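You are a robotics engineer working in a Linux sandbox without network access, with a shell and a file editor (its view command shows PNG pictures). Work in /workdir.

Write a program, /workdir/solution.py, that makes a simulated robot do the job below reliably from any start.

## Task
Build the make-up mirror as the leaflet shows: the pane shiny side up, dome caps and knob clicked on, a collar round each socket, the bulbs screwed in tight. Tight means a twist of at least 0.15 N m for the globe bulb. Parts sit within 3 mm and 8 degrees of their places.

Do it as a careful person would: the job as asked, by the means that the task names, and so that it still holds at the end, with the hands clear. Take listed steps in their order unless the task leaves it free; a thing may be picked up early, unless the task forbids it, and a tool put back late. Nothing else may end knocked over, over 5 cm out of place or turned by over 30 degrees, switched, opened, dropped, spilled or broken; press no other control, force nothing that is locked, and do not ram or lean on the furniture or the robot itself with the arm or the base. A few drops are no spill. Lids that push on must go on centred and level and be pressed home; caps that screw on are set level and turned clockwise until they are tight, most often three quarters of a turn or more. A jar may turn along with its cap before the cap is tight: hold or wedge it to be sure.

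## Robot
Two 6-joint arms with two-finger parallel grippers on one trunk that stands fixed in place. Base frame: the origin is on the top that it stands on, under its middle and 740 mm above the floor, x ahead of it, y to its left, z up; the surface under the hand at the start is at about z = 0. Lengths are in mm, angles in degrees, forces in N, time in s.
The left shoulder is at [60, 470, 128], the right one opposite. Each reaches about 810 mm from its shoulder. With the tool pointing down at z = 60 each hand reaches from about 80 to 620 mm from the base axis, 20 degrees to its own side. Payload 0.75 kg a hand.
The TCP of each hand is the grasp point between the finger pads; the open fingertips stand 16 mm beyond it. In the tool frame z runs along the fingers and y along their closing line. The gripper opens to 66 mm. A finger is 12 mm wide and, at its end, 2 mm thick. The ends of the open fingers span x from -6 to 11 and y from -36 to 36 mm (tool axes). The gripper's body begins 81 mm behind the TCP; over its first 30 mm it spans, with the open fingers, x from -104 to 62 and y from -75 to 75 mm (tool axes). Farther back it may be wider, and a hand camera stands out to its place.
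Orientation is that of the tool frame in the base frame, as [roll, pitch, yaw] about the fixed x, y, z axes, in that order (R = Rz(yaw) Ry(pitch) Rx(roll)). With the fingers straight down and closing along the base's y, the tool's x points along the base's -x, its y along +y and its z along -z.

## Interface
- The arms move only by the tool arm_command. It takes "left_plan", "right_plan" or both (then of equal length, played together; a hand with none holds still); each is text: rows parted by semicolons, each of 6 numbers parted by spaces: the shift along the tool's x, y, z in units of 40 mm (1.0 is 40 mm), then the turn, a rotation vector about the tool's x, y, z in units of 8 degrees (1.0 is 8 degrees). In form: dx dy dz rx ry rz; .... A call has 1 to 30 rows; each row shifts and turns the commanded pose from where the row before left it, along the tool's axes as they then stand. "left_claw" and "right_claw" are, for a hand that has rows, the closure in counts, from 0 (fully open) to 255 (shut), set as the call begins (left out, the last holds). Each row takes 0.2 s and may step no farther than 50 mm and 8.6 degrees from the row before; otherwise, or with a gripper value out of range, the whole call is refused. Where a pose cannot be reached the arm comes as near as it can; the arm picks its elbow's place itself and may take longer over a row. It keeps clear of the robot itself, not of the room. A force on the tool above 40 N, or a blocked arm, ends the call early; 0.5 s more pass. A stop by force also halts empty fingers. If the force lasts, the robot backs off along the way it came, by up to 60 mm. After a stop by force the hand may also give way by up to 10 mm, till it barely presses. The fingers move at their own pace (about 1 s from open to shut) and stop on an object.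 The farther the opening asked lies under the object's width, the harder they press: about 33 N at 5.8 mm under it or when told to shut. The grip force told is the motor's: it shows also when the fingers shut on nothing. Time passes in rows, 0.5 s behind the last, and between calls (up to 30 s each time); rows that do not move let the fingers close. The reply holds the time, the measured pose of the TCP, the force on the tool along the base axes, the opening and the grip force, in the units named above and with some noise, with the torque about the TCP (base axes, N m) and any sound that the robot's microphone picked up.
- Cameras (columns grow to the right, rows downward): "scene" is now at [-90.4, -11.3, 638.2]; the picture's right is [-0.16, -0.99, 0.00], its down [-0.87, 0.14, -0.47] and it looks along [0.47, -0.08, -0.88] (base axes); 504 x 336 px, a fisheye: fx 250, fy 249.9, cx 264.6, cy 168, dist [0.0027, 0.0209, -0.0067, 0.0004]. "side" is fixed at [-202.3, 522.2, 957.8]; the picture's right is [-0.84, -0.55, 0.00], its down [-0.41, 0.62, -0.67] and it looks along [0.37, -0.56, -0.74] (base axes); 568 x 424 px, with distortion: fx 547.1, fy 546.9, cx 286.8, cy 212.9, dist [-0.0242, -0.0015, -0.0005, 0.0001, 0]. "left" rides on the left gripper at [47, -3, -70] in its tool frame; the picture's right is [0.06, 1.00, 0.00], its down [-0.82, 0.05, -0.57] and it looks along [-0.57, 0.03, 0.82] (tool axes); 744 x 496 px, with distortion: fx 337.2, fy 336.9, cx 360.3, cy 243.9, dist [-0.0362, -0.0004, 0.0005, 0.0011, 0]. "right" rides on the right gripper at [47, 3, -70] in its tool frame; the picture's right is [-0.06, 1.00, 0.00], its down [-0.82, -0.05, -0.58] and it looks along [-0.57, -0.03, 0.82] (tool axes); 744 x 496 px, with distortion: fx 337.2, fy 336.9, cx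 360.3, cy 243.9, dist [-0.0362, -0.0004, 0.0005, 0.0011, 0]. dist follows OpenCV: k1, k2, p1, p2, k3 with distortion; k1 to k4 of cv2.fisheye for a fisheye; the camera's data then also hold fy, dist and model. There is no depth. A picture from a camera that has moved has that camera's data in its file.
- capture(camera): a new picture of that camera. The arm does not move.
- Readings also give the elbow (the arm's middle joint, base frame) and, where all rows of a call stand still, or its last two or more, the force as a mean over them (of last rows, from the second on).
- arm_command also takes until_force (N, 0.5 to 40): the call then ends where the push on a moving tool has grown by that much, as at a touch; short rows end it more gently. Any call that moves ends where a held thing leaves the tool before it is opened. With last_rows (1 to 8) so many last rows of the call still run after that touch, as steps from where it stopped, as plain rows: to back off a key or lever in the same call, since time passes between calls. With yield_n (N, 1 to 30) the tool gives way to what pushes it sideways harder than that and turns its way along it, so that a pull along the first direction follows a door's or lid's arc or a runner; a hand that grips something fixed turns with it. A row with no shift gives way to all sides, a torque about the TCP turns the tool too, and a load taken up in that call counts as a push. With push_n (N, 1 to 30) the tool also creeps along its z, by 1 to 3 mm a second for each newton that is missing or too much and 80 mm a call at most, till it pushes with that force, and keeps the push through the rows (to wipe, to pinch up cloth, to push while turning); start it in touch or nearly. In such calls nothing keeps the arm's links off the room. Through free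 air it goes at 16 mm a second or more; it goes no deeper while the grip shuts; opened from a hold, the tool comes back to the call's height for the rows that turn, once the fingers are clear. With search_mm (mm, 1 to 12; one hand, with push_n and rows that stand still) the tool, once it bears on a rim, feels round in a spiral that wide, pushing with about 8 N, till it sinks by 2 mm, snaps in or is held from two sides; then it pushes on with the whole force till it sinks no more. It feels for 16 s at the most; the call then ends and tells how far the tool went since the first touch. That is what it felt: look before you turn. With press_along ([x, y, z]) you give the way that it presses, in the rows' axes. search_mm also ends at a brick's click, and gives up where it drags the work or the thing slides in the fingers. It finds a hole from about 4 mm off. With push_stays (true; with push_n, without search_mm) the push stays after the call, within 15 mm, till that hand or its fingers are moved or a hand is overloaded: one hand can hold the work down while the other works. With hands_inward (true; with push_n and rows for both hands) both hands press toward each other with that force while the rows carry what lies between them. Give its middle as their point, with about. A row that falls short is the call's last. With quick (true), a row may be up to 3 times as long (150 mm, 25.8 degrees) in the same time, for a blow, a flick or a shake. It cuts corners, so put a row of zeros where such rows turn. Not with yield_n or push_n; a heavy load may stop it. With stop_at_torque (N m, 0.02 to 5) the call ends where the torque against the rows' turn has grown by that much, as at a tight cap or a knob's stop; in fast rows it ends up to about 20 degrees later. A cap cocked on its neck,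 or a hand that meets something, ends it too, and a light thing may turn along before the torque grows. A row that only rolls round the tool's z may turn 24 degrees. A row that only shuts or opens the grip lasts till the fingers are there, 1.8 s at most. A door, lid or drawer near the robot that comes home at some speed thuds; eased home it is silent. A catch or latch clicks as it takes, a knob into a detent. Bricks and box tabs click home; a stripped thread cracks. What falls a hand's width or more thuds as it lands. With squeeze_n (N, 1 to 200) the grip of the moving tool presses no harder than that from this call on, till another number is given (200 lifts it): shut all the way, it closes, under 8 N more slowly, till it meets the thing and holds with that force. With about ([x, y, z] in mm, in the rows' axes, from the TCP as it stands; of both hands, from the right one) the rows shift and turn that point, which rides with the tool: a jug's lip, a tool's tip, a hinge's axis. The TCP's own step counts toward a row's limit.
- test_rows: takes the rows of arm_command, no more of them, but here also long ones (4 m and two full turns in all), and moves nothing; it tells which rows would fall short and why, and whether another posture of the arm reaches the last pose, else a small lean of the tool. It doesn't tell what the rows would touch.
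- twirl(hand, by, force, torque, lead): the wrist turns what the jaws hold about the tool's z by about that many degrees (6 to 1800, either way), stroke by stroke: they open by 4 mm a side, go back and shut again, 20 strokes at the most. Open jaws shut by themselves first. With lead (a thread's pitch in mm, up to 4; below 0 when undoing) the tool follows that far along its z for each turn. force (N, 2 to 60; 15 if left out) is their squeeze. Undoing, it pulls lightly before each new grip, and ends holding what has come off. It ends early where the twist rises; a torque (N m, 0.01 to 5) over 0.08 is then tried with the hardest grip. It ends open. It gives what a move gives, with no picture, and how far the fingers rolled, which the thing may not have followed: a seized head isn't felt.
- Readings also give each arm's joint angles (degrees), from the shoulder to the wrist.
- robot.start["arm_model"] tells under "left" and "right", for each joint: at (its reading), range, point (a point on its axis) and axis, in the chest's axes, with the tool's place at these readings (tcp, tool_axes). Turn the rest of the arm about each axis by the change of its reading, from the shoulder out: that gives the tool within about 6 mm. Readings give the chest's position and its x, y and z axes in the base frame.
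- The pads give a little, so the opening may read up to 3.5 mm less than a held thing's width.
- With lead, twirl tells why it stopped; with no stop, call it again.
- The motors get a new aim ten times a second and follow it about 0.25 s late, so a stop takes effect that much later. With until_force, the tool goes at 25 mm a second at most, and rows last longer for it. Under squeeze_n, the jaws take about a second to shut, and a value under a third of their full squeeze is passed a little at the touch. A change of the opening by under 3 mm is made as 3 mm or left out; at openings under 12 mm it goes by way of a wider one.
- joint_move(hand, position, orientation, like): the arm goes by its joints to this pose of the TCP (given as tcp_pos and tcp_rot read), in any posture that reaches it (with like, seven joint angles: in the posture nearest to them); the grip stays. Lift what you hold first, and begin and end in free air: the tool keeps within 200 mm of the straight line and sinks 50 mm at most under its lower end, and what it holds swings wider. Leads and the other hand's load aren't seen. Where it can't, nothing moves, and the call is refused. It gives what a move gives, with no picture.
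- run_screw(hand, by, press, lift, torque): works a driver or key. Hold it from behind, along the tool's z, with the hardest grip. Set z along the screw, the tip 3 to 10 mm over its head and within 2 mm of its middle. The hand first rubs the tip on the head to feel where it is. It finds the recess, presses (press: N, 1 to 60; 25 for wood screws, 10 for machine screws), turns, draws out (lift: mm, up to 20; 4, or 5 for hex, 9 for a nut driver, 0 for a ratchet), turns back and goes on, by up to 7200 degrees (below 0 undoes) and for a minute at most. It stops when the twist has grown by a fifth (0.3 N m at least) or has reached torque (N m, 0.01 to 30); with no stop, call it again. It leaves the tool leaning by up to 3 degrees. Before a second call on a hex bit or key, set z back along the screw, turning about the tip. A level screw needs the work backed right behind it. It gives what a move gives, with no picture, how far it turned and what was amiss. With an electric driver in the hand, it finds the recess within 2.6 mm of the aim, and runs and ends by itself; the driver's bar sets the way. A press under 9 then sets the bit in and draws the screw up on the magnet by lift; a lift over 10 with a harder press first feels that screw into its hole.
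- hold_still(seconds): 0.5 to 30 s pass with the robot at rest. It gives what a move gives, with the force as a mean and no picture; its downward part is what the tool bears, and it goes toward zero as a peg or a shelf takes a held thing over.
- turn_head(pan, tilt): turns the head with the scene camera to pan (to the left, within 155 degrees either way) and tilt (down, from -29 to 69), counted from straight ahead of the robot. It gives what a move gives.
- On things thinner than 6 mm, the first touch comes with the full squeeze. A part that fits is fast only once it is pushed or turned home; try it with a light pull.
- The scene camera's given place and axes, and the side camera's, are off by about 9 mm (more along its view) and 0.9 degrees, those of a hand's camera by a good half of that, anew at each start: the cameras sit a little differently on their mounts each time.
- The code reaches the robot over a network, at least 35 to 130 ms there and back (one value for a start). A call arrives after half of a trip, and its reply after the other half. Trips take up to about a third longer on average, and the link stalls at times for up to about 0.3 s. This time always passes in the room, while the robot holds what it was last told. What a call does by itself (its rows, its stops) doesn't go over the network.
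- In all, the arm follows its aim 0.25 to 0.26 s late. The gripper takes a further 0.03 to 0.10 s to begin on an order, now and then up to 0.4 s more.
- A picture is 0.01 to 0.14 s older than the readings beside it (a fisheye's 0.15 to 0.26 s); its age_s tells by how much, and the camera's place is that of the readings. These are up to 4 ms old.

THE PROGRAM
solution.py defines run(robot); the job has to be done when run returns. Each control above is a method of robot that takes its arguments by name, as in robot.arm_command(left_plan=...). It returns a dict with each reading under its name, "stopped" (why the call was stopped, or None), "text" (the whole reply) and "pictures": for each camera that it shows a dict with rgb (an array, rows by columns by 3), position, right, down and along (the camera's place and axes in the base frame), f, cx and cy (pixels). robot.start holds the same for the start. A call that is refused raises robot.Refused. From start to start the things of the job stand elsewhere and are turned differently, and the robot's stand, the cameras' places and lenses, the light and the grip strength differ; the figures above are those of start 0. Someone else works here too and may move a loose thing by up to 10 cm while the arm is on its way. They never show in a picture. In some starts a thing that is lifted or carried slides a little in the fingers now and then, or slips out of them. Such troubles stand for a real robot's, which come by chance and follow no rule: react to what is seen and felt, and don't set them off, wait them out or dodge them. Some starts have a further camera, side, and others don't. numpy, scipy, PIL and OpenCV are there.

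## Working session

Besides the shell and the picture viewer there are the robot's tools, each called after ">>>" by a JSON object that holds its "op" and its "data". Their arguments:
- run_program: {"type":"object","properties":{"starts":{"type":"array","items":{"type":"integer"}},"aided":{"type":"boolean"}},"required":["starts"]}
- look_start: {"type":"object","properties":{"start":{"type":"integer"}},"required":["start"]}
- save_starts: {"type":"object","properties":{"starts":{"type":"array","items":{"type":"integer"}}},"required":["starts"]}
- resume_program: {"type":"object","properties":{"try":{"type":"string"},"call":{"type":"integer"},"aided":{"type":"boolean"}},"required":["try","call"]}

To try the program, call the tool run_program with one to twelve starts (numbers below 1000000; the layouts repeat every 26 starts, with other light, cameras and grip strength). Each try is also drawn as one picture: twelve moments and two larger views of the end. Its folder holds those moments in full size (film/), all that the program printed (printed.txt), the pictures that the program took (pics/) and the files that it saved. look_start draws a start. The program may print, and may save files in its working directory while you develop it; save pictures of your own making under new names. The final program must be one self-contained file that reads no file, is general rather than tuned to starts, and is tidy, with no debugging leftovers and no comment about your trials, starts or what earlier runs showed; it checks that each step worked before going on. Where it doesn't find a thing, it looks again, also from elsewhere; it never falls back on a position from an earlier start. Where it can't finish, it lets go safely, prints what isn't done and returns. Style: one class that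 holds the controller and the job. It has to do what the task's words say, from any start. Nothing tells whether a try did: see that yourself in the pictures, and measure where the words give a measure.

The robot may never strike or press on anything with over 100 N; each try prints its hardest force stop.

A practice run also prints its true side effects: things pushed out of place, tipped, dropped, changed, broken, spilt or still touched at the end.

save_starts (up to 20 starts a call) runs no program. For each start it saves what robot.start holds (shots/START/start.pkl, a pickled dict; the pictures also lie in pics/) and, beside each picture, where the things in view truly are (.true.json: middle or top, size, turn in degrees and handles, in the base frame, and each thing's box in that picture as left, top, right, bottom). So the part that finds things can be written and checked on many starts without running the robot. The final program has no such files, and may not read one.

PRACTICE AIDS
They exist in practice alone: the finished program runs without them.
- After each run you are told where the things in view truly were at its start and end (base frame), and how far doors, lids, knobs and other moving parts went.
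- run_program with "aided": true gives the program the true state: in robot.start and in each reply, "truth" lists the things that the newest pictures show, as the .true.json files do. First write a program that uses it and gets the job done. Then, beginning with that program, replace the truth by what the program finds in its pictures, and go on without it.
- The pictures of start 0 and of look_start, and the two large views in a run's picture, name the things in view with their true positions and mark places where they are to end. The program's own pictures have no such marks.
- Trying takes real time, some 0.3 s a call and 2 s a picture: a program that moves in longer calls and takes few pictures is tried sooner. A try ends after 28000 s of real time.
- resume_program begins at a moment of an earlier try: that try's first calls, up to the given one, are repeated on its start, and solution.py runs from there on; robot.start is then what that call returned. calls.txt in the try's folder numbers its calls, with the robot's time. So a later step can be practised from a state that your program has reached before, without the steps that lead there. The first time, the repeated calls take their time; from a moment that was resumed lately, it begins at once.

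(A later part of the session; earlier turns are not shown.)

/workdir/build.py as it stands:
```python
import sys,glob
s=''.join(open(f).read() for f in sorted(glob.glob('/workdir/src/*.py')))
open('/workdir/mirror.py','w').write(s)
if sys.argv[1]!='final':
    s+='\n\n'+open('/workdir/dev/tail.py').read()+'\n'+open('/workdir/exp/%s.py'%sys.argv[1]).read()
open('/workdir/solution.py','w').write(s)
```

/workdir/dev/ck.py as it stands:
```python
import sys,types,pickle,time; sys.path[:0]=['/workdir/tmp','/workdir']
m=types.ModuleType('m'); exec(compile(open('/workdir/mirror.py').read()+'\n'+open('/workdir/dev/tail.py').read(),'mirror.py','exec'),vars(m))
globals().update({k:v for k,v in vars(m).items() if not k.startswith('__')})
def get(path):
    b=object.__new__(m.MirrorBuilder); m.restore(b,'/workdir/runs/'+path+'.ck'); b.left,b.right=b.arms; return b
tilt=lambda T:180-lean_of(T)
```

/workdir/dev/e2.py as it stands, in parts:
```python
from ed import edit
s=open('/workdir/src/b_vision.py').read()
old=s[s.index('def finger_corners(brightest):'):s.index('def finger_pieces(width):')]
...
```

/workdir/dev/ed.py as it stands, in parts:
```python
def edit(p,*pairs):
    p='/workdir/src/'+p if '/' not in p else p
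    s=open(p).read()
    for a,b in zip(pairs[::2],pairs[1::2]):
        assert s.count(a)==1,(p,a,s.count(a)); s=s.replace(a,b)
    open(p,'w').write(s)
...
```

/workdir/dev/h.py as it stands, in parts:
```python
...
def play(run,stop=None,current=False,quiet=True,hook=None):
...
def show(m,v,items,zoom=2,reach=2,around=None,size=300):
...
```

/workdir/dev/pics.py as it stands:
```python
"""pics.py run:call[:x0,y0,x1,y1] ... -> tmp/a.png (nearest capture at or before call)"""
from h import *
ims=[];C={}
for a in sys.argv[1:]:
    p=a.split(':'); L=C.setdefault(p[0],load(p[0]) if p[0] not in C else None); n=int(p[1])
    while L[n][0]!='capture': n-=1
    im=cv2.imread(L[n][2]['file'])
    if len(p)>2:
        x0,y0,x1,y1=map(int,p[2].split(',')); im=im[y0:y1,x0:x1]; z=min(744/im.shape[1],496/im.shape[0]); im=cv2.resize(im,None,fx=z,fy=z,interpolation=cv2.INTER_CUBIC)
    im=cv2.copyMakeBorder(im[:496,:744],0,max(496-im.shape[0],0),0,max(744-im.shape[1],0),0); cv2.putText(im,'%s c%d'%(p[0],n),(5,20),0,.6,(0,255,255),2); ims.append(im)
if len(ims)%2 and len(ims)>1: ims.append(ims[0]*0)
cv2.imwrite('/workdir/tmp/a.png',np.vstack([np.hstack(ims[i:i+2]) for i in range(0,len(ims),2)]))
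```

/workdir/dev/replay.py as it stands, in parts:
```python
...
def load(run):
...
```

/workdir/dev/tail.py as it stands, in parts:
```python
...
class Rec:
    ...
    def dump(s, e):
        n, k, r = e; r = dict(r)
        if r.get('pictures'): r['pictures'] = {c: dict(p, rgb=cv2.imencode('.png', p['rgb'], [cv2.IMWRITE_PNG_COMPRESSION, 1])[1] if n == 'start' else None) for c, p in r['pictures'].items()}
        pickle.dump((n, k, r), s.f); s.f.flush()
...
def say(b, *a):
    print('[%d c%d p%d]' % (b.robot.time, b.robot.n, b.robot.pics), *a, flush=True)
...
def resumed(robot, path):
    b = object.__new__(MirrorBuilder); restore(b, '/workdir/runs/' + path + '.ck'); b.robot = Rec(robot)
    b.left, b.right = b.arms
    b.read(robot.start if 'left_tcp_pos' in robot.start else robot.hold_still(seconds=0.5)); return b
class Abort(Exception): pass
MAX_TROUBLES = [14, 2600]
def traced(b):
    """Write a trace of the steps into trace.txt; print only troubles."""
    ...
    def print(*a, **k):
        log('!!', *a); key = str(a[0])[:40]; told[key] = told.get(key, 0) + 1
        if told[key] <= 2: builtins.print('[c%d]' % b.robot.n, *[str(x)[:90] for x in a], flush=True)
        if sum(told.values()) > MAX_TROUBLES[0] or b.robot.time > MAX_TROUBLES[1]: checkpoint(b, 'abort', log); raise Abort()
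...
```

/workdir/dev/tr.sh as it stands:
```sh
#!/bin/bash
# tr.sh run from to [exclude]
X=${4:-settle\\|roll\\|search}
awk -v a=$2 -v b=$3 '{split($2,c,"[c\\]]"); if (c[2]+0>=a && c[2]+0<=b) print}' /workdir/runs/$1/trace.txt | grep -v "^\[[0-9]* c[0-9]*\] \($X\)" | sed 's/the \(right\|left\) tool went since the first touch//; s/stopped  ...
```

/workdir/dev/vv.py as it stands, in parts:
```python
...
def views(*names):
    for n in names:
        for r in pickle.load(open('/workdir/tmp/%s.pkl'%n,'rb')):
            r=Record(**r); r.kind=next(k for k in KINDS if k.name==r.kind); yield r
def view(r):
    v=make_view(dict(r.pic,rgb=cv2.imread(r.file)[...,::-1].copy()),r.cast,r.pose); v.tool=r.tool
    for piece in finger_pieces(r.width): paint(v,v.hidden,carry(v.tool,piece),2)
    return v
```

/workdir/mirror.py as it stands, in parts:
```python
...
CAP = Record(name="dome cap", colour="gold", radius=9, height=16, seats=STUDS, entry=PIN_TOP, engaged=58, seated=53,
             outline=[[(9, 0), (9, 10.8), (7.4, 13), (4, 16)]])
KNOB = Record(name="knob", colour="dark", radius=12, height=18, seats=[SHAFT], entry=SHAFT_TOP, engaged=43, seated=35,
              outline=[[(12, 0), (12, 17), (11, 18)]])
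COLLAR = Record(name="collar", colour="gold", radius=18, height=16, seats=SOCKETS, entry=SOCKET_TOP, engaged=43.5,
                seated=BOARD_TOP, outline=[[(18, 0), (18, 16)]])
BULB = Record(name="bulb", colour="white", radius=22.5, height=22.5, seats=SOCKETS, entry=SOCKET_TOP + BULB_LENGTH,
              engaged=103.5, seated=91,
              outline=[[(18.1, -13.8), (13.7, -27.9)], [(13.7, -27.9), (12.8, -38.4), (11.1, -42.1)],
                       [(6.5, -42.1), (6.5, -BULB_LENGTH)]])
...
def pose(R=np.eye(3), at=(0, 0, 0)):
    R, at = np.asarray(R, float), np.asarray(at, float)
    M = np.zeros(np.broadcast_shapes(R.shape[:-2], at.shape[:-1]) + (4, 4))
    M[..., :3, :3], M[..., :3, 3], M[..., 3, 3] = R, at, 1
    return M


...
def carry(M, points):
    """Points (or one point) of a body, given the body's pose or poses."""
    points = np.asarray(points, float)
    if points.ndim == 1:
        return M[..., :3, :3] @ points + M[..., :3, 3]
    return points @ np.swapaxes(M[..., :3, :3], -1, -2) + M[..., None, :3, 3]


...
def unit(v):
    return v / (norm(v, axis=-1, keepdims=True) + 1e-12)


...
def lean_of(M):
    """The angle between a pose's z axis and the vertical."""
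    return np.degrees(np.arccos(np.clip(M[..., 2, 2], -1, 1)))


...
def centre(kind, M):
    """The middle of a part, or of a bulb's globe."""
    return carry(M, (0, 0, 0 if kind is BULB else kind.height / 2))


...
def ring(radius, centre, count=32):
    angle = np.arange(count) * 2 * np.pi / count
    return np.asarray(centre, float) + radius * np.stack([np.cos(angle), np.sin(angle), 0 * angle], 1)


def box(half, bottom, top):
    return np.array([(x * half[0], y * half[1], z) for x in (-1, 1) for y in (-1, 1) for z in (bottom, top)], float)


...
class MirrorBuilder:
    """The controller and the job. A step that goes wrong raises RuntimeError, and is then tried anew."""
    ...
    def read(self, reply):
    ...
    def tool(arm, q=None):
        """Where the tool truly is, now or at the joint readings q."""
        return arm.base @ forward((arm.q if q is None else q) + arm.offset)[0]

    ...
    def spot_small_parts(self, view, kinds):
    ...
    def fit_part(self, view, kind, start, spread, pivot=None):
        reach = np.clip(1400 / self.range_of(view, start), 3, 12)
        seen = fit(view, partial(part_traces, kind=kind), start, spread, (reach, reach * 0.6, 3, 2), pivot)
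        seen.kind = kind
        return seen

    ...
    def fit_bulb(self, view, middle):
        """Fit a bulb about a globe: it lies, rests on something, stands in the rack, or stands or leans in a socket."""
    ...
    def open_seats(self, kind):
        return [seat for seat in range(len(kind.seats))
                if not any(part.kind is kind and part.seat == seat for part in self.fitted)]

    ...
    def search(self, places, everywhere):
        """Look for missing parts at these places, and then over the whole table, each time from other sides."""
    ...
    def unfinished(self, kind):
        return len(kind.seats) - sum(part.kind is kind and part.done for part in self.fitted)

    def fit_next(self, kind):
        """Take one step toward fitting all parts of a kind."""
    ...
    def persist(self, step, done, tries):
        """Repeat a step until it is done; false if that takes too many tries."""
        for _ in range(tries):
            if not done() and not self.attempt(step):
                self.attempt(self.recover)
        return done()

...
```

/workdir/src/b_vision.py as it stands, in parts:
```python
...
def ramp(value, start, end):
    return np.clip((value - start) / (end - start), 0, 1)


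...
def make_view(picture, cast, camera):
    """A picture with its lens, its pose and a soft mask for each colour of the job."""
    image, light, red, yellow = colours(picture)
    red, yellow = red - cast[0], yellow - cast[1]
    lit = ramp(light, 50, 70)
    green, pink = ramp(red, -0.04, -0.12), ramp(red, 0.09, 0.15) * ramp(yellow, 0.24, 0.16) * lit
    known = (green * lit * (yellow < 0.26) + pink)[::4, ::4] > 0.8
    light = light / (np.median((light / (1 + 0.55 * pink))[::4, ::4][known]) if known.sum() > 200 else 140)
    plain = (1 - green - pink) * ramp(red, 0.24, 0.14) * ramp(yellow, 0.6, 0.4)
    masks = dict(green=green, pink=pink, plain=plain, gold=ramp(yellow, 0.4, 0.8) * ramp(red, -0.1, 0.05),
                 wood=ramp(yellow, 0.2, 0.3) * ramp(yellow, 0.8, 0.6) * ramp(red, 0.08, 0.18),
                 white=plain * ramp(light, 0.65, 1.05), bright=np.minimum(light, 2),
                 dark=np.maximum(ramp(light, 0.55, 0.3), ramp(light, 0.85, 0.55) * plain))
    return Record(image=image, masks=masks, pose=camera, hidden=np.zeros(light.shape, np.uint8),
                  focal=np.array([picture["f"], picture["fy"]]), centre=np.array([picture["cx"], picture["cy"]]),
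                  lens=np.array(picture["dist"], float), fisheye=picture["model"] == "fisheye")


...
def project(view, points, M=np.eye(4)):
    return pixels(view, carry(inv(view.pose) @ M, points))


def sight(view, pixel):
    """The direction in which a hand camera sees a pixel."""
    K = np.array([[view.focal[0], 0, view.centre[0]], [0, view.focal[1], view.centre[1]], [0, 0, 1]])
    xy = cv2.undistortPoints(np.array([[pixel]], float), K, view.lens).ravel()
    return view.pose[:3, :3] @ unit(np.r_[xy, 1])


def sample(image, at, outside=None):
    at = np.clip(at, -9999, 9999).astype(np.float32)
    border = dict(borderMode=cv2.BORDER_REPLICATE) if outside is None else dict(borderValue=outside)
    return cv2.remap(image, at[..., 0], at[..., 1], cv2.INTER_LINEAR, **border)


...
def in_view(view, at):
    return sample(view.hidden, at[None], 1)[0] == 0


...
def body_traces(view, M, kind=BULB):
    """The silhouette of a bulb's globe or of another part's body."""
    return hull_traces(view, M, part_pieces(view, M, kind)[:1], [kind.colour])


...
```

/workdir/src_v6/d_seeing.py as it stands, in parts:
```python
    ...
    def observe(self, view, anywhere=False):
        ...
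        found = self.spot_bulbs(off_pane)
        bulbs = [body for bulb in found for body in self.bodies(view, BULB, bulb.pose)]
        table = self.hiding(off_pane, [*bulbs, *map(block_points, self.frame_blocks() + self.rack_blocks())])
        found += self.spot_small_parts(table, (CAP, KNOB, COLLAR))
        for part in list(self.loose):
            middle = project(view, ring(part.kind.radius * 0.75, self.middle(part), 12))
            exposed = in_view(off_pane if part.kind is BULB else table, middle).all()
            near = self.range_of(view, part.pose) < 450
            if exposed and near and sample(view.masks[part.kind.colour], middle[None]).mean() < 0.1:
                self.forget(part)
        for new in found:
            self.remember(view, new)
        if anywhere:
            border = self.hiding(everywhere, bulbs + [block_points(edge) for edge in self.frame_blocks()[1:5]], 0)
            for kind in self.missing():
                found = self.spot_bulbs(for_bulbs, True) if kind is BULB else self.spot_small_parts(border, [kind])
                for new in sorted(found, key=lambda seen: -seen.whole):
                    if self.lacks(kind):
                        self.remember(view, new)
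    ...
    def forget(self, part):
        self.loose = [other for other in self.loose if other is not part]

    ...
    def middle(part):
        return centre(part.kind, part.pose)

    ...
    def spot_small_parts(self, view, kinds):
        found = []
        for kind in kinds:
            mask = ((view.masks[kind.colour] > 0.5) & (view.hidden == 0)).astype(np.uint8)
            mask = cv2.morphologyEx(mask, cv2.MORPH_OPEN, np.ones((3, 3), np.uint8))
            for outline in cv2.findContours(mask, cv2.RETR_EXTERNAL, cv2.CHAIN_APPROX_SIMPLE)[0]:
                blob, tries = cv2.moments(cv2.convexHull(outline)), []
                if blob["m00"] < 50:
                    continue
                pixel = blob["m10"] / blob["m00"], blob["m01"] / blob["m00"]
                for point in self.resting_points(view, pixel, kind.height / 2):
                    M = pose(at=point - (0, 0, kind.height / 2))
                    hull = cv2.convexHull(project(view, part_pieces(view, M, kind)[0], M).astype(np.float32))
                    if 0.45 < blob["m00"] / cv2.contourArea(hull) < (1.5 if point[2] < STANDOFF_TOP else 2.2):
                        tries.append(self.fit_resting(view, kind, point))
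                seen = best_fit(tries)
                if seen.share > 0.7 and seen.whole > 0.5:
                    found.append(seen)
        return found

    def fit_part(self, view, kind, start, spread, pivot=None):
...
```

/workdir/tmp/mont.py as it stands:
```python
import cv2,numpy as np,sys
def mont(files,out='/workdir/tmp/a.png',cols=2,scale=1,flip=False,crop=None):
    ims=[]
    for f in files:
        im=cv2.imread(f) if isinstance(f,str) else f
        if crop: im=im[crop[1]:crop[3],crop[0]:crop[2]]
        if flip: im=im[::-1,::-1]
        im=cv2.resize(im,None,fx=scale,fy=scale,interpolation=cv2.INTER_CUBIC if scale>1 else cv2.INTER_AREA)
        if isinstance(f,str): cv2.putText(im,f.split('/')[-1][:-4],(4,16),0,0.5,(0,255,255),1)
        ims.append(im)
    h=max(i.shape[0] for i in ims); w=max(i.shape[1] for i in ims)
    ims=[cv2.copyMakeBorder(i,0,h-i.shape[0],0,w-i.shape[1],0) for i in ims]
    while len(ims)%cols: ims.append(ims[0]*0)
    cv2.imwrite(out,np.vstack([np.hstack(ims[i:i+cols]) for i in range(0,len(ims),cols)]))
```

```bash
cd /workdir/dev; grep -n "KNOB\|\"dark\"" ../src/*.py | cut -c1-170; cat > d59.py <<'EOF'
"""collect survey views (pose, hidden mask, file) with the knob's later known place"""
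from h import *
import pickle,glob
out=[]
for run in sys.argv[2:]:
    rec=[]
    def hook(m,box):
        f=m.MirrorBuilder.spot_small_parts
        def g(s,view,kinds):
            if len(kinds)==3: rec.append(dict(run=run,n=box.R.n,file=box.R.file,pose=view.pose,hidden=np.packbits(view.hidden>0),cast=s.casts[box.views[-1].arm.name],pic={k:v for k,v in box.R.L[box.R.n][2]['pictures'][box.views[-1].arm.name].items() if k!='rgb'} if hasattr(box.R,'L') else None,frame=s.frame,rack=s.rack,pane=s.pane,rest=s.rest))
            return f(s,view,kinds)
        m.MirrorBuilder.spot_small_parts=g
    n=int(re.search(r'c(\d+)\] checkpoint step1',open('/workdir/runs/%s/trace.txt'%run).read()).group(1))
    play(run,stop=n,hook=hook); out+=rec; print(run,len(rec),flush=True)
pickle.dump(out,open('/workdir/tmp/%s.pkl'%sys.argv[1],'wb'))
EOF
cat replay.py
```

```text
../src/a_geometry.py:36:KNOB = Record(name="knob", colour="dark", radius=12, height=18, seats=[SHAFT], entry=SHAFT_TOP, engaged=43, seated=35,
../src/a_geometry.py:44:KINDS = (CAP, KNOB, COLLAR, BULB)
../src/d_seeing.py:201:        everywhere = self.hiding(for_bulbs, self.fitted_bodies(view, (CAP, KNOB, COLLAR)))
../src/d_seeing.py:206:        found += self.spot_small_parts(table, (CAP, KNOB, COLLAR))
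../src/e_parts.py:402:        bottom, clicks = kind.seated + THREAD_LENGTH * (kind is BULB), kind is CAP or kind is KNOB
import sys,pickle,glob,cv2,numpy as np; sys.path[:0]=['/workdir/tmp','/workdir']
from mont import mont
np.set_printoptions(precision=2,suppress=True,linewidth=200)
def load(run):
    f=open(f'/workdir/runs/{run}/log.pkl','rb'); L=[]
    while True:
        try: L.append(pickle.load(f))
        except EOFError: break
    pics=sorted(glob.glob(f'/workdir/runs/{run}/pics/*.png'),key=lambda p:int(p.split('/')[-1].split('_')[0]))
    n=sum(e[0]=='capture' for e in L); pics=pics[len(pics)-n:]; i=0
    for name,k,r in L:
        if name=='capture': r['file']=pics[i]; i+=1
        if name=='start':
            for p in r.get('pictures',{}).values(): p['rgb']=cv2.imdecode(p['rgb'],1)
    return L
class End(BaseException): pass
class Replay:
    class Refused(Exception): pass
    def __init__(s,run,stop=None): s.L=load(run); s.start=s.L[0][2]; s.n=0; s.time=0; s.pics=0; s.stop=stop
    def __getattr__(s,name):
        def g(**k):
            s.n+=1
            if s.n>=len(s.L) or s.n==s.stop: raise End('end')
            n,kk,r=s.L[s.n]
            if name=='arm_command' and n=='capture': s.n-=1; return s.cmd
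            while name=='capture' and n=='arm_command' and s.n+1<len(s.L): s.n+=1; s.cmd=r; n,kk,r=s.L[s.n]
            if n=='arm_command': s.cmd=r
            if n!=name: raise End(f'diverged at {s.n}: {name} vs {n}')
            if 'refused' in r: raise s.Refused(r['refused'])
            s.time=r.get('time',s.time); s.last=r
            if n=='capture':
                s.pics+=1; s.file=r['file']; c=kk['camera']; return dict(r,pictures={c:dict(r['pictures'][c],rgb=cv2.imread(r['file'])[...,::-1].copy())})
            return r
        return g
def draw(m,view,items,zoom=1,hidden=True):
    im=np.clip(view.image[...,::-1]-6,0,255).astype(np.uint8).copy()
    if hidden: cv2.drawContours(im,cv2.findContours(view.hidden,cv2.RETR_LIST,cv2.CHAIN_APPROX_NONE)[0],-1,(255,0,255),1)
    im=cv2.resize(im,None,fx=zoom,fy=zoom,interpolation=cv2.INTER_CUBIC)
    for traces,M,col in items:
        for t in traces(view,M):
            if len(t[0]):
                for u in m.project(view,t[0],M):
                    if abs(u).max()<2000: cv2.circle(im,tuple(int(round((a*zoom+(zoom-1)/2)*8)) for a in u),8,col,-1,shift=3)
    return im
```

```bash
cd /workdir/dev; export OMP_NUM_THREADS=1; R=$(ls ../runs | grep "^03[48]_"); A=$(echo $R | cut -d' ' -f1-12); B=$(echo $R | cut -d' ' -f13-24); (timeout 560 python d59.py s1 $A > ../tmp/o1.txt 2>&1 &  timeout 560 python d59.py s2 $B > ../tmp/o2.txt 2>&1; wait); cat ../tmp/o1.txt ../tmp/o2.txt | tr '\n' ' '
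```

```text
034_start121 11 034_start123 15 034_start124 10 034_start125 11 034_start126 17 034_start127 17 034_start128 12 034_start129 11 034_start130 17 034_start131 11 034_start132 11 034_start133 11 038_start134 11 038_start135 14 038_start136 17 038_start137 11 038_start138 11 038_start139 12 038_start140 9 038_start141 11 038_start142 9 038_start143 17 038_start144 14 038_start145 17 
```

```bash
cd /workdir/dev; cat > d60.py <<'EOF'
from ck import *
import re,collections
cv2.setNumThreads(1)
np.set_printoptions(precision=0,suppress=True,linewidth=200)
D=pickle.load(open('../tmp/%s.pkl'%sys.argv[1],'rb'))
B={}
res=collections.defaultdict(lambda:collections.defaultdict(str))
for d in D:
    run=d['run']
    if run not in B:
        b=get(run+'/step1'); k=[p.pose[:3,3] for p in b.loose if p.kind is KNOB]
        B[run]=b,(k[0] if k else np.array([14,332,0]))
    b,true=B[run]
    v=make_view(dict(d['pic'],rgb=cv2.imread(d['file'])[...,::-1]),d['cast'],d['pose']); v.hidden=np.unpackbits(d['hidden']).reshape(496,744)
    at=project(v,true[None]+(0,0,9)); vis=carry(inv(v.pose),true)[2]>30 and in_view(v,project(v,ring(10,true+(0,0,9),8))).all() and sight(v,at[0])[2]<-.45
    dark=v.masks['dark']; light=v.masks['bright']
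    for name,mask in (('dark',dark),('d95',np.maximum(dark,v.masks['plain']*ramp(light,1.05,.85))),('d110',np.maximum(dark,v.masks['plain']*ramp(light,1.2,1.)))):
        v.masks['dark']=mask
        f=b.spot_small_parts(v,[KNOB]); good=[s for s in f if norm(s.pose[:2,3]-true[:2])<12]; bad=[s for s in f if norm(s.pose[:2,3]-true[:2])>=12]
        res[run][name]+=('+' if good and lean_of(good[0].pose)<5 else 't' if good else '-' if vis else '')
        for s in bad:
            o=project(v,body_traces(v,s.pose,KNOB)[0][0],s.pose)
            print(run,d['n'],name,'FALSE',s.pose[:3,3],s.count,round(s.share,2),'gold %.2f'%sample(v.masks['gold'],(1.2*o-.2*o.mean(0))[None]).mean())
    if vis: res[run]['top']+=' %.2f'%sample(light,project(v,ring(5,true+(0,0,18),8))[None]).mean()
for r in res: print(r,dict(res[r]))
EOF
export OMP_NUM_THREADS=1; (timeout 560 python d60.py s1 > ../tmp/o1.txt 2>&1 &  timeout 560 python d60.py s2 > ../tmp/o2.txt 2>&1; wait); cat ../tmp/o1.txt ../tmp/o2.txt
```

```text
034_start126 28 d95 FALSE [130. -37.  -0.] 23 0.79 gold 0.93
034_start126 28 d110 FALSE [130. -37.  -0.] 23 0.79 gold 0.93
034_start121 {'dark': '+-', 'd95': '++', 'd110': '++', 'top': ' 0.51 0.80'}
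034_start123 {'dark': '++++++', 'd95': '++++++', 'd110': '++++++', 'top': ' 0.54 0.52 0.46 0.48 0.50 0.51'}
034_start124 {'dark': '-+++', 'd95': '+++++', 'd110': '+++++', 'top': ' 0.85 0.74 0.55 0.57'}
034_start125 {'dark': '+++', 'd95': '+++', 'd110': '+++', 'top': ' 0.48 0.47 0.47'}
034_start126 {'dark': '---+++++', 'd95': '++++++++', 'd110': '++++++++', 'top': ' 0.84 0.88 0.85 0.44 0.57 0.62 0.67 0.63'}
034_start127 {'dark': '----', 'd95': '----', 'd110': '----', 'top': ' 1.10 1.11 1.16 1.17'}
034_start128 {'dark': '++++', 'd95': '++++', 'd110': '++++', 'top': ' 0.70 0.68 0.48'}
034_start129 {'dark': '+-+', 'd95': '+++', 'd110': '+++', 'top': ' 0.59 0.86 0.77'}
034_start130 {'dark': '++++++', 'd95': '++++++', 'd110': '++++++', 'top': ' 0.50 0.47 0.47 0.46 0.47'}
034_start131 {'dark': '-++', 'd95': '+++', 'd110': '+++', 'top': ' 0.69 0.60 0.49'}
034_start132 {'dark': '+++', 'd95': '+++', 'd110': '+++', 'top': ' 0.51 0.49 0.48'}
034_start133 {'dark': '++++', 'd95': '++++', 'd110': '++++', 'top': ' 0.50 0.46 0.49'}
038_start145 24 d95 FALSE [ 90. 149.  -0.] 37 1.0 gold 0.00
038_start145 24 d110 FALSE [ 90. 149.  -0.] 37 1.0 gold 0.00
038_start145 26 d95 FALSE [ 89. 148.  -0.] 29 0.97 gold 0.00
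038_start145 26 d110 FALSE [ 89. 148.  -0.] 29 0.97 gold 0.00
038_start134 {'dark': '-++', 'd95': '+++', 'd110': '+++', 'top': ' 0.82 0.45 0.66'}
038_start135 {'dark': '+++', 'd95': '+++', 'd110': '+++', 'top': ' 0.69 0.64 0.46'}
038_start136 {'dark': '+++++++', 'd95': '+++++++', 'd110': '+++++++', 'top': ' 0.63 0.50 0.49 0.48'}
038_start137 {'dark': '-+++', 'd95': '++++', 'd110': '++++', 'top': ' 0.72 0.48 0.48 0.47'}
038_start138 {'dark': '-+++', 'd95': '++++', 'd110': '++++', 'top': ' 0.90 0.46 0.57 0.64'}
038_start139 {'dark': '-+++', 'd95': '++++', 'd110': '++++', 'top': ' 0.77 0.70 0.47 0.50'}
038_start140 {'dark': '---+', 'd95': '++++', 'd110': '++++', 'top': ' 0.80 0.83 0.79 0.47'}
038_start141 {'dark': '-+++', 'd95': '++++', 'd110': '++++', 'top': ' 0.70 0.54 0.47 0.47'}
038_start142 {'dark': '-++', 'd95': '+++', 'd110': '+++', 'top': ' 0.83 0.51 0.46'}
038_start143 {'dark': '-', 'd95': '+', 'd110': '+', 'top': ' 0.87'}
038_start144 {'dark': '++', 'd95': '++', 'd110': '++', 'top': ' 0.55 0.47'}
038_start145 {'dark': '-', 'd95': '-', 'd110': '-', 'top': ' 1.19'}
```

```bash
cd /workdir/dev; cat > e3.py <<'EOF'
from ed import edit
edit('b_vision.py','''                 dark=np.maximum(ramp(light, 0.55, 0.3), ramp(light, 0.85, 0.55) * plain))
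''','''                 dark=np.maximum(ramp(light, 0.55, 0.3), ramp(light, 0.85, 0.55) * plain),
                 grey=np.maximum(ramp(light, 0.55, 0.3), ramp(light, 1.1, 0.9) * plain))
''')
edit('d_seeing.py','''        found += self.spot_small_parts(table, (CAP, KNOB, COLLAR))
''','''        found += self.spot_small_parts(table, filter(self.open_seats, (COLLAR, CAP, KNOB)))
''','''            if exposed and near and sample(view.masks[part.kind.colour], middle[None]).mean() < 0.1:
                self.forget(part)
''','''            gone = exposed and near and sample(view.masks[part.kind.colour], middle[None]).mean() < 0.1
            if gone or not self.open_seats(part.kind):
                self.forget(part)
''','''            mask = ((view.masks[kind.colour] > 0.5) & (view.hidden == 0)).astype(np.uint8)
''','''            colour = "grey" if kind is KNOB else kind.colour  # the knob's top may mirror the light
            mask = ((view.masks[colour] > 0.5) & (view.hidden == 0)).astype(np.uint8)
''','''                if seen.share > 0.7 and seen.whole > 0.5:
                    found.append(seen)
        return found
''','''                if seen.share > 0.7 and seen.whole > 0.5 and not (kind is KNOB and self.is_bore(view, seen)):
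                    found.append(seen)
        return found

    @staticmethod
    def is_bore(view, knob):
        """Whether what looks like the knob has gold all round it, and so is the dark inside of a collar."""
        outline = project(view, body_traces(view, knob.pose, KNOB)[0][0], knob.pose)
        return sample(view.masks["gold"], (1.2 * outline - 0.2 * outline.mean(0))[None]).mean() > 0.5
''')
EOF
python e3.py; cd ..; python build.py full; cd dev; sed -e "s/for name,mask in .*/for name,mask in (('new',dark),):/" d60.py > d61.py; export OMP_NUM_THREADS=1; (timeout 560 python d61.py s1 > ../tmp/o1.txt 2>&1 &  timeout 560 python d61.py s2 > ../tmp/o2.txt 2>&1; wait); cat ../tmp/o1.txt ../tmp/o2.txt | cut -c1-70
cat > d62.py <<'EOF'
from h import *
import ck
m=ck.m
def hook(old,box):
    f=old.MirrorBuilder.spot_small_parts
    def g(s,view,kinds):
        if box.R.n==310:
            b=ck.get('038_start138/step1'); v=m.make_view(dict(box.R.L[310][2]['pictures']['right'],rgb=cv2.imread(box.R.file)[...,::-1]),s.casts['right'],view.pose); v.hidden=view.hidden
            isb=m.MirrorBuilder.is_bore
            def ib(view,k):
                o=m.project(view,m.body_traces(view,k.pose,m.KNOB)[0][0],k.pose); print('gold',m.sample(view.masks['gold'],(1.2*o-.2*o.mean(0))[None]).mean(),file=sys.__stdout__); return isb(view,k)
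            b.is_bore=ib
            print([(x.kind.name,x.pose[:3,3]) for x in b.spot_small_parts(v,[m.COLLAR,m.KNOB])],file=sys.__stdout__)
        return f(s,view,kinds)
    old.MirrorBuilder.spot_small_parts=g
play('038_start138',stop=311,hook=hook)
EOF
python d62.py
```

```text
034_start121 {'new': '++', 'top': ' 0.51 0.80'}
034_start123 {'new': '++++++', 'top': ' 0.54 0.52 0.46 0.48 0.50 0.51'
034_start124 {'new': '+++++', 'top': ' 0.85 0.74 0.55 0.57'}
034_start125 {'new': '+++', 'top': ' 0.48 0.47 0.47'}
034_start126 {'new': '++++++++', 'top': ' 0.84 0.88 0.85 0.44 0.57 0.6
034_start127 {'new': '----', 'top': ' 1.10 1.11 1.16 1.17'}
034_start128 {'new': '++++', 'top': ' 0.70 0.68 0.48'}
034_start129 {'new': '+++', 'top': ' 0.59 0.86 0.77'}
034_start130 {'new': '++++++', 'top': ' 0.50 0.47 0.47 0.46 0.47'}
034_start131 {'new': '+++', 'top': ' 0.69 0.60 0.49'}
034_start132 {'new': '+++', 'top': ' 0.51 0.49 0.48'}
034_start133 {'new': '++++', 'top': ' 0.50 0.46 0.49'}
038_start145 24 new FALSE [ 90. 149.  -0.] 37 1.0 gold 0.00
038_start145 26 new FALSE [ 89. 148.  -0.] 29 0.97 gold 0.00
038_start134 {'new': '+++', 'top': ' 0.82 0.45 0.66'}
038_start135 {'new': '+++', 'top': ' 0.69 0.64 0.46'}
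038_start136 {'new': '+++++++', 'top': ' 0.63 0.50 0.49 0.48'}
038_start137 {'new': '++++', 'top': ' 0.72 0.48 0.48 0.47'}
038_start138 {'new': '++++', 'top': ' 0.90 0.46 0.57 0.64'}
038_start139 {'new': '++++', 'top': ' 0.77 0.70 0.47 0.50'}
038_start140 {'new': '++++', 'top': ' 0.80 0.83 0.79 0.47'}
038_start141 {'new': '++++', 'top': ' 0.70 0.54 0.47 0.47'}
038_start142 {'new': '+++', 'top': ' 0.83 0.51 0.46'}
038_start143 {'new': '+', 'top': ' 0.87'}
038_start144 {'new': '++', 'top': ' 0.55 0.47'}
038_start145 {'new': '-', 'top': ' 1.19'}
gold 0.99949443
[('collar', array([ 260.61, -323.75,   -0.6 ]))]
gold 0.99949443
[('collar', array([ 260.61, -323.75,   -0.6 ]))]
```

```bash
cd /workdir/dev; grep -n "plan knob\|prepare\|search\|!!" ../runs/034_start127/trace.txt | cut -c1-330 | head; grep -n "plan knob\|prepare\|!!" ../runs/038_start145/trace.txt | cut -c1-330 | head -5; echo; for r in ../runs/03[1-48]_*; do n=$(grep prepare $r/trace.txt | tail -1 | grep -o "(" | wc -l); [ $n != 17 ] && echo $r $n $(grep prepare $r/trace.txt | tail -1 | grep -o "[a-z]*(" | sort | uniq -c | tr '\n' ' '); done
```

```text
21:[114 c64] prepare bulb(510,-206,21|66) bulb(148,-231,22|80) bulb(335,-427,22|70) bulb(583,-277,21|69) bulb(540,-421,20|105) bulb(318,-361,20|70) coll(40,-172,-1) coll(126,-34,-0) coll(447,-403,-0) coll(242,-283,-1) coll(286,-214,-1) coll(188,-384,-0) dome(318,378,-0) dome(312,466,-0) dome(195,286,-0) dome(278,358,-0)
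89:[334 c199] plan knob left at [400. 481.  -1.] lean 0 tilt 0 cost 1.7 
366:[1331 c719] !! the bulb cannot be laid down here
408:[1489 c801] !! The mirror is built.
21:[124 c64] prepare bulb(486,-341,66) bulb(411,-267,66) bulb(393,-463,23|71) bulb(583,-253,21|67) bulb(298,-454,23|71) bulb(140,-178,23|69) coll(165,-326,-1) coll(259,-178,-1) coll(341,-167,-1) coll(308,-314,-1) coll(670,-244,-0) coll(577,-320,-0) dome(157,359,0) dome(327,237,-0) dome(167,278,-0) dome(472,229,-0)
56:[240 c129] !! the left arm was stopped: stopped in row 6 (left hand): the held thing left the tool; the commanded pose is now the measured one
100:[379 c211] plan knob left at [ 88. 143.  11.] lean 90 tilt 24 cost 14.6 relay [450. 260.  12.]
102:[383 c213] plan knob left at [ 90. 149.  -0.] lean 0 tilt 24 cost 3.7 
409:[1476 c812] !! The mirror is built.

../runs/031_start96 16 6 bulb( 5 coll( 4 dome( 1 knob(
../runs/032_start101 16 6 bulb( 6 coll( 4 dome(
../runs/032_start107 16 6 bulb( 6 coll( 3 dome( 1 knob(
../runs/033_start114 16 6 bulb( 6 coll( 4 dome(
../runs/033_start174 16 6 bulb( 5 coll( 4 dome( 1 knob(
../runs/034_start126 16 6 bulb( 5 coll( 4 dome( 1 knob(
../runs/034_start127 16 6 bulb( 6 coll( 4 dome(
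../runs/038_start136 16 6 bulb( 6 coll( 3 dome( 1 knob(
../runs/038_start143 16 6 bulb( 6 coll( 4 dome(
../runs/038_start145 16 6 bulb( 6 coll( 4 dome(
```

```bash
cd /workdir/dev; cat mkck.py; cat ../exp/res.py; sed -n 298,312p ../runs/038_start138/calls.txt | cut -c1-120
```

```text
"""mkck.py run call ... : checkpoints of the program's state after these calls (replayed with the run's own code)"""
from h import *
run=sys.argv[1]
for n in map(int,sys.argv[2:]):
    box=play(run,stop=n+1); m=box.m; b=box.b
    class P(pickle.Pickler):
        def persistent_id(s,o):
            for i,k in enumerate(m.KINDS):
                if o is k: return i
    P(open(f'/workdir/runs/{run}/c{n}.ck','wb')).dump(m.state(b)); print(n,box.end,m.parts(b),[a.held is not None for a in b.arms],len(b.fitted))
def run(robot):
    b = resumed(robot, '034_start121/c404'); traced(b); MAX_TROUBLES[0] = 6
    try:
        b.persist(lambda: b.fit_next(BULB), lambda: b.unfinished(BULB) < 6, 30); say(b, b.unfinished(BULB))
    except Abort: pass
    except Exception: traceback.print_exc()
298 523.1 s arm_command
299 523.5 s capture
300 526.9 s arm_command
301 530.0 s arm_command
302 530.1 s capture
303 532.3 s arm_command
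304 534.1 s arm_command
305 535.8 s arm_command
306 537.0 s arm_command
307 539.3 s arm_command
308 541.0 s arm_command
309 542.8 s arm_command
310 542.9 s capture
311 544.4 s arm_command
312 544.5 s capture
```

```bash
cd /workdir/dev; OMP_NUM_THREADS=1 python mkck.py 038_start138 299; cat > ../exp/res.py <<'EOF'
def run(robot):
    b = resumed(robot, '038_start138/c299'); traced(b); MAX_TROUBLES[0] = 6
    try:
        b.persist(lambda: b.fit_next(COLLAR), lambda: not b.unfinished(COLLAR), 30); say(b, b.unfinished(COLLAR))
        b.persist(lambda: b.fit_next(BULB), lambda: not b.unfinished(BULB), 40); say(b, b.unfinished(BULB))
    except Abort: pass
    except Exception: traceback.print_exc()
EOF
cd ..; python build.py res
```

```text
299 end bulb(136,2,21|70) bulb(545,-130,23|100) bulb(95,-242,23|73) bulb(531,-243,23|71) bulb(650,-197,24|96) bulb(380,-314,22|72) coll(255,-340,-1) [False, False] 10
```

>>> {"op": "resume_program", "data": {"try": "038_start138", "call": 299}}

```text
start 138: the program ran to its end; ended at 1425 s after 448 calls; force stops 0; side effects: none; picture: runs/039_start138/film.png
truly, at the start (base frame, mm): mirror frame middle [345.0, 150.0, 31.0], turned -90.0 degrees; mirror pane middle [394.0, 491.0, 33.0], turned -70.0 degrees; socket collar middle [298.0, -87.0, 8.0], turned 121.0 degrees; socket collar middle [282.0, -233.0, 8.0], turned 3.0 degrees; socket collar middle [290.0, -161.0, 8.0], turned 139.0 degrees; socket collar middle [132.0, -161.0, 8.0], turned -93.0 degrees; socket collar middle [329.0, -381.0, 8.0], turned -170.0 degrees; socket collar middle [260.0, -345.0, 8.0], turned -130.0 degrees; dome cap middle [158.0, 220.0, 8.0], turned 128.0 degrees; dome cap middle [156.0, 259.0, 8.0], turned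 -104.0 degrees; dome cap middle [188.0, 403.0, 8.0], turned -50.0 degrees; dome cap middle [242.0, 449.0, 8.0], turned -156.0 degrees; dimmer knob middle [172.0, 170.0, 9.0], turned 73.0 degrees; globe bulb middle [532.0, -133.0, 18.0], turned -91.0 degrees; globe bulb middle [135.0, 15.0, 18.0], turned 109.0 degrees; globe bulb middle [400.0, -316.0, 18.0], turned 5.0 degrees
truly, at the end (base frame, mm): mirror frame middle [344.0, 150.0, 31.0], turned -90.0 degrees; mirror pane middle [362.0, 151.0, 51.0], turned -90.0 degrees; socket collar middle [264.0, 20.0, 40.0], turned 121.0 degrees; socket collar middle [424.0, 20.0, 40.0], turned 173.0 degrees; socket collar middle [344.0, 21.0, 40.0], turned 139.0 degrees; socket collar middle [264.0, 280.0, 40.0], turned 157.0 degrees; socket collar middle [425.0, 281.0, 40.0], turned -44.0 degrees; socket collar middle [345.0, 280.0, 40.0], turned 2.0 degrees; dome cap middle [291.0, 85.0, 61.0], turned 138.0 degrees; dome cap middle [291.0, 217.0, 61.0], turned -84.0 degrees; dome cap middle [433.0, 84.0, 61.0], turned 90.0 degrees; dome cap middle [433.0, 216.0, 61.0], turned -166.0 degrees; dimmer knob middle [246.0, 151.0, 44.0], turned 62.0 degrees; globe bulb middle [424.0, 280.0, 74.0], turned 39.0 degrees; globe bulb middle [344.0, 20.0, 74.0], turned -112.0 degrees; globe bulb middle [344.0, 280.0, 74.0], turned -55.0 degrees
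[c8] the right arm was stopped: stopped in row 6 (right hand): the held thing left the tool; th
[c43] [598 c43 p8] 0
[c448] [1425 c448 p48] 0
```

```bash
cd /workdir/dev; W=170 ./tr.sh 038_start135 318 385 "roll\|search\|measure_frame" | head -70; echo; W=170 ./tr.sh 038_start136 376 405 "roll\|search\|measure_frame"| head -40
```

```text
[c318] settle [-0.24 -1.53 0.16]
[c327] !! the right arm stays 2 mm off its goal
[c328] plan collar right at [ 137. -373. -1.] lean 0 tilt 40 cost 9.3 
[c331] settle [0.09 0.13 1.05]
[c332] settle [0.01 0.13 0.12]
[c334] pick True w 34.3
[c337] track n 82 share 0.85 z 76.8 lean 0.3
[c337] measure_grip [-1.53 -0.09 17.35] [ 0.65 -0.01 -0.76]
[c342] settle [-0.21 -0.28 -0.29]
[c344] press 3 [ 1.02 1.22 38.35] F [-0.85 -2.79 4.69] w 34.3 
[c345] press 4 [ 0.62 1.44 36.09] F [-3.28 -8.84 7.44] w 34.3 
[c348] inspect collar 1 done True
[c348] insert DONE seat 1
[c348] plan collar left at [ 64. -69. -1.] lean 0 tilt 40 cost 12.1 
[c353] settle [ 0.83 -1.15 -1.58]
[c355] settle [ 0.19 -0.62 -0.55]
[c357] pick True w 34.9
[c359] track n 32 share 0.42 z 74.2 lean 1.9
[c359] track n 31 share 0.40 z 71.4 lean 3.6
[c359] !! the collar is not seen well in the fingers
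[c362] track n 42 share 0.54 z 71.2 lean 0.1
[c362] track n 32 share 0.41 z 69.0 lean 5.0
[c362] measure_grip [ 8.82 0.17 17.15] [-0.64 0. -0.77]
[c369] settle [ 0.25 -0.33 0.09]
[c371] press 3 [ 0.79 -0.75 49.79] F [-4.47 2.87 6.25] w 34.9 
[c375] settle [-0.01 -0.24 0.49]
[c377] press 3 [-0.34 -0.37 49.9 ] F [2.28 0.27 6.82] w 34.9 
[c382] settle [ 0.03 0.38 -0.62]
[c384] press 3 [ 0.02 -0.93 49.78] F [0.14 1.01 6.62] w 34.9 

[c378] settle [ 0.04 1.82 -0.24]
[c384] !! the right arm stays 6 mm off its goal
[c385] plan bulb right at [ 319. -208. 23.] lean 71 tilt 32 cost 7.8 
[c388] settle [ 0.73 -0.55 0.44]
[c393] !! the right arm stays 7 mm off its goal
[c394] plan bulb right at [ 320. -208. 22.] lean 71 tilt 0 cost 7.0 relay [ 350. -500. 22.5]
[c397] settle [-0.25 0.09 0.77]
[c398] settle [0.11 0.34 0.89]
[c400] pick True w 43.2
[c402] track n 81 share 0.79 z 62.2 lean 70.4
[c402] track n 82 share 0.79 z 62.3 lean 70.1
[c402] measure_grip [ 4.91 -0.02 7.27] [-0.86 0.33 -0.38]
[c404] settle [-0.15 -0.1 -0.31]
[c405] press 1.5 [ 14.29 -410.91 29.13] F [-1.46 0.09 1.85] w 43.2 
```

```bash
cd /workdir/dev; W=200 ./tr.sh 038_start139 668 690 "roll\|measure_frame\|settle" | head -20; echo; W=200 ./tr.sh 038_start143 790 815 "roll\|measure_frame\|settle"| head -20
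```

```text
[c669] tighten True -43.3 [-0.2, 0.14, 0.3]
[c672] measure_globe [ 0.04 0.13 91.51] h 90.9
[c673] screw_in DONE
[c673] plan bulb right at [ 618. -379. 23.] lean 70 tilt 40 cost 12.2 relay [ 470. -600. 22.5]
[c675] !! the bulb is no longer where it was
[c676] search bulb(620,-378,22|75)
[c676] plan bulb right at [ 620. -378. 22.] lean 75 tilt 40 cost 12.0 relay [ 470. -600. 22.5]
[c682] pick True w 43.2
[c684] track n 87 share 0.80 z 65.6 lean 68.6
[c684] track n 83 share 0.78 z 65.6 lean 68.7
[c684] measure_grip [ 4.36 -0.01 6.25] [0.89 0.34 0.3 ]
[c688] press 1.5 [ 34.34 -461.3 29.23] F [-6. 4.32 0.68] w 43.2 

[c798] tighten True -12.9 [-0.04, 0.2, 0.33]
[c801] measure_globe [ 0.47 -0.52 91.85] h 91.2
[c802] screw_in DONE
[c802] plan bulb left at [ 192. -192. 24.] lean 68 tilt 40 cost 12.1 relay [490. 440. 22.5]
[c804] !! the bulb is no longer where it was
[c805] search bulb(191,-192,22|70)
[c805] plan bulb left at [ 191. -192. 22.] lean 70 tilt 40 cost 15.6 relay [490. 440. 22.5]
[c812] pick True w 43.2
[c814] track n 54 share 0.82 z 60.0 lean 77.7
[c814] measure_grip [4.31 0.37 7.57] [-0.87 0.31 0.37]
```

```bash
cd /workdir/dev; W=170 ./tr.sh 038_start135 384 420 "roll\|search\|measure_frame" | head -24; python pics.py 038_start135:359:220,60,520,260 038_start135:362:220,60,520,260 038_start139:675 038_start143:804
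```

```text
[c384] press 3 [ 0.02 -0.93 49.78] F [0.14 1.01 6.62] w 34.9 
[c387] settle [ 0.14 -0.39 0.18]
[c389] press 3 [-0.69 -1.97 34.72] F [ 1.53 -0.51 3.91] w 34.9 
[c392] inspect collar 0 done True
[c392] insert DONE seat 0
[c392] checkpoint step5
[c392] plan bulb right at [ 455. -202. 65.] lean 1 tilt 32 cost 3.5 
[c396] settle [-0.17 0.86 -0.06]
[c397] settle [ 1.62 -0.13 1.13]
[c399] pick True w 43.3
[c401] track n 72 share 0.77 z 131.4 lean 1.1
[c401] track n 71 share 0.76 z 131.4 lean 1.2
[c401] measure_grip [ 3.57 -0.02 8.65] [-0.51 -0.01 -0.86]
[c405] settle [-0.17 -0.34 -0.25]
[c407] press 3 [ 0.52 0.94 98.76] F [1.04 0.49 7.5 ] w 43.3 
[c409] insert DONE seat 3
[c409] screwing_stance right seat 3 cost 3.5 -160..160
[c411] measure_globe [ 0.06 -0.17 99.36] h 99.4
[c413] settle [-0.96 -0.16 -3.38]
[c414] measure_globe [ 0.16 -0.19 99.55] h 99.6
[c420] settle [-0.24 -0.26 -1.94]
```

View /workdir/tmp/a.png

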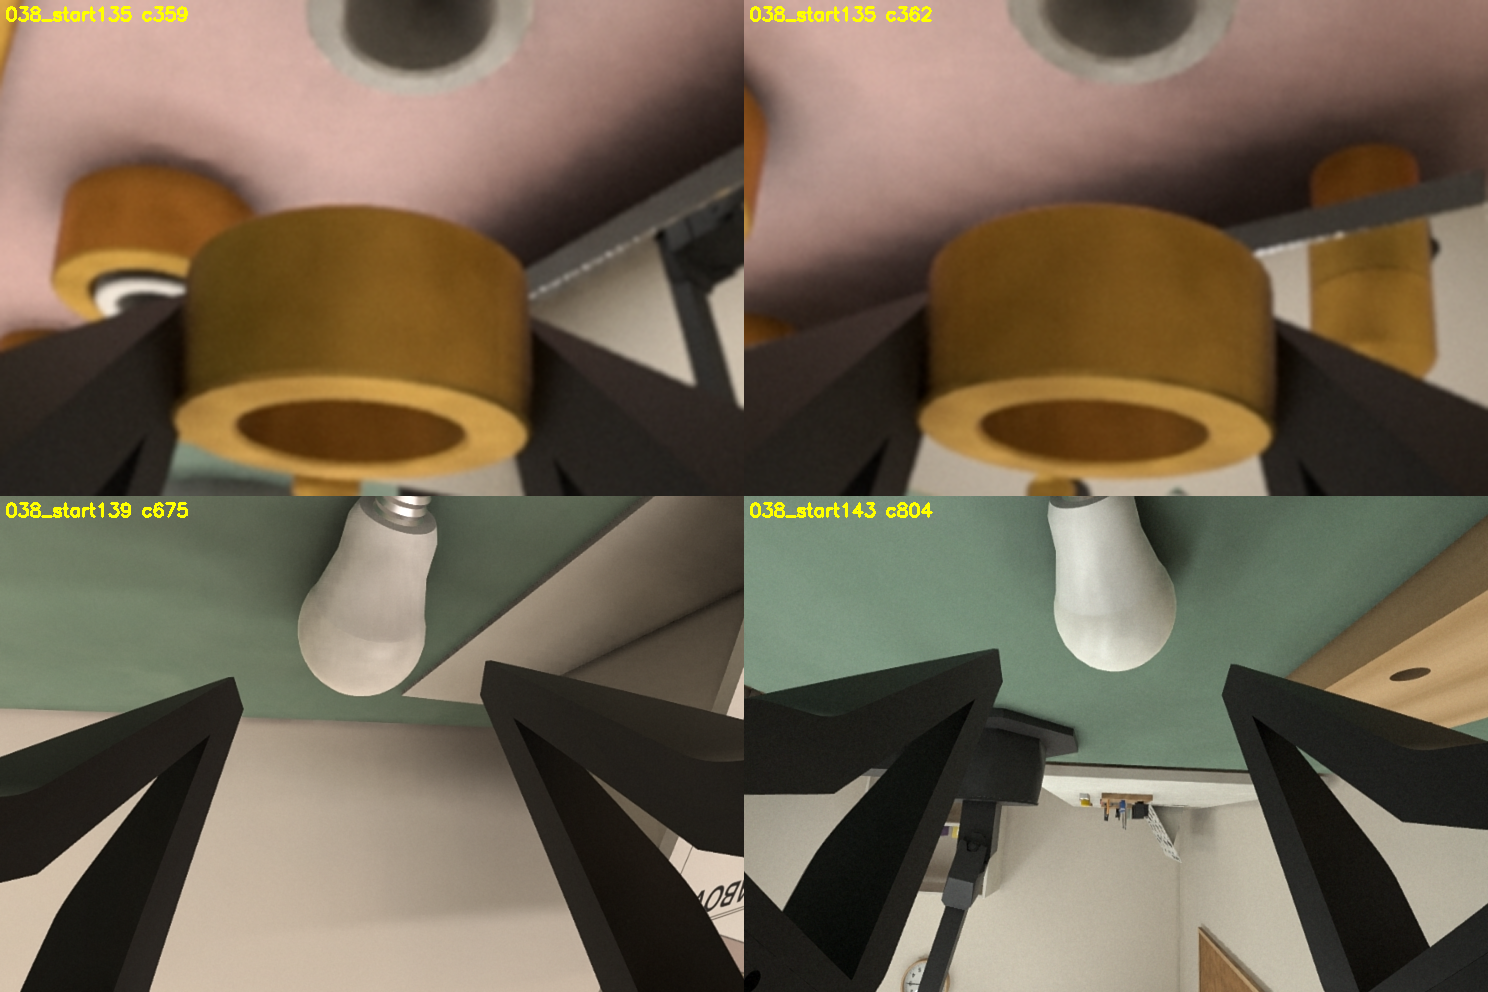

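```bash
cd /workdir/dev; cat > d63.py <<'EOF'
from h import *
from functools import partial
np.set_printoptions(precision=2,suppress=True,linewidth=200)
tiles=[]
def P(*a): print(*a,file=sys.__stdout__)
def mk(n):
  def hook(m,box):
    f=m.MirrorBuilder.find_again
    def g(s,view,part):
        if view.n==n:
            P('part',part.pose[:3,3],m.lean_of(part.pose),'ray',m.unit(part.pose[:3,3]-view.pose[:3,3]))
            fp=s.fit_part
            def fp2(*a,**k):
                r=fp(*a,**k); P('  fit',r.pose[:3,3],round(m.lean_of(r.pose)),r.count,r.visible,round(r.share,2),round(r.whole,2)); return r
            s.fit_part=fp2
            seen=s.fit_bulb(view,part.pose[:3,3]); del s.fit_part
            tiles.append(show(m,view,[(partial(m.part_traces,kind=m.BULB),seen.pose)],2)[:500,400:1100])
            tiles.append(show(m,view,[(partial(m.part_traces,kind=m.BULB),part.pose)],2)[:500,400:1100])
        return f(s,view,part)
    m.MirrorBuilder.find_again=g
    mg=m.MirrorBuilder.measure_grip
    def h(s,arm,view):
        if view.n==n:
            start=view.tool@arm.held.grip; pivot=m.pose(view.tool[:3,:3],m.centre(m.COLLAR,start))
            for spread in (2,.5,2,1,4,0),(2,.5,2,3,4,3),(2,1,2,3,4,3):
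                r=s.fit_part(view,m.COLLAR,start,spread,pivot); g=inv(view.tool)@r.pose; P(spread,r.count,r.share,g[:3,3],g[:3,2])
                if spread[1]==.5: tiles.append(show(m,view,[(partial(m.part_traces,kind=m.COLLAR),r.pose)],2)[100:600,400:1100])
        return mg(s,arm,view)
    m.MirrorBuilder.measure_grip=h
  return hook
for run,n in [a.split(':') for a in sys.argv[1:]]: play(run,stop=int(n)+1,hook=mk(int(n)))
cv2.imwrite('/workdir/tmp/a%s.png'%n,np.vstack([np.hstack(tiles[i:i+2]) for i in range(0,len(tiles),2)]))
EOF
export OMP_NUM_THREADS=1; (python d63.py 038_start135:359 038_start139:675 > ../tmp/o1.txt 2>&1 & python d63.py 038_start143:804 > ../tmp/o2.txt 2>&1; wait); cat ../tmp/o1.txt ../tmp/o2.txt; python -c "
import cv2,numpy as np
cv2.imwrite('/workdir/tmp/a.png',np.vstack([cv2.imread('/workdir/tmp/a675.png'),cv2.imread('/workdir/tmp/a804.png')]))"
```

```text
(2, 0.5, 2, 1, 4, 0) 30 0.38461538461538464 [ 8.9   0.16 17.47] [-0.66  0.   -0.75]
(2, 0.5, 2, 3, 4, 3) 39 0.5064935064935064 [ 8.84  0.04 16.92] [-0.65  0.01 -0.76]
(2, 1, 2, 3, 4, 3) 42 0.5454545454545454 [ 8.84  0.06 16.94] [-0.65  0.01 -0.76]
part [ 618.43 -378.9    23.21] 70.18781140703274 ray [ 0.81  0.26 -0.53]
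  fit [ 619.75 -378.14   22.21] 75 62 85 0.73 0.48
  fit [ 618.18 -378.44   22.82] 103 66 94 0.7 0.7
part [ 191.64 -192.19   23.82] 67.5155720663812 ray [ 0.02 -0.82 -0.57]
  fit [ 191.07 -192.11   22.31] 70 68 74 0.92 0.5
  fit [ 191.02 -191.67   22.5 ] 102 54 76 0.71 0.55
```

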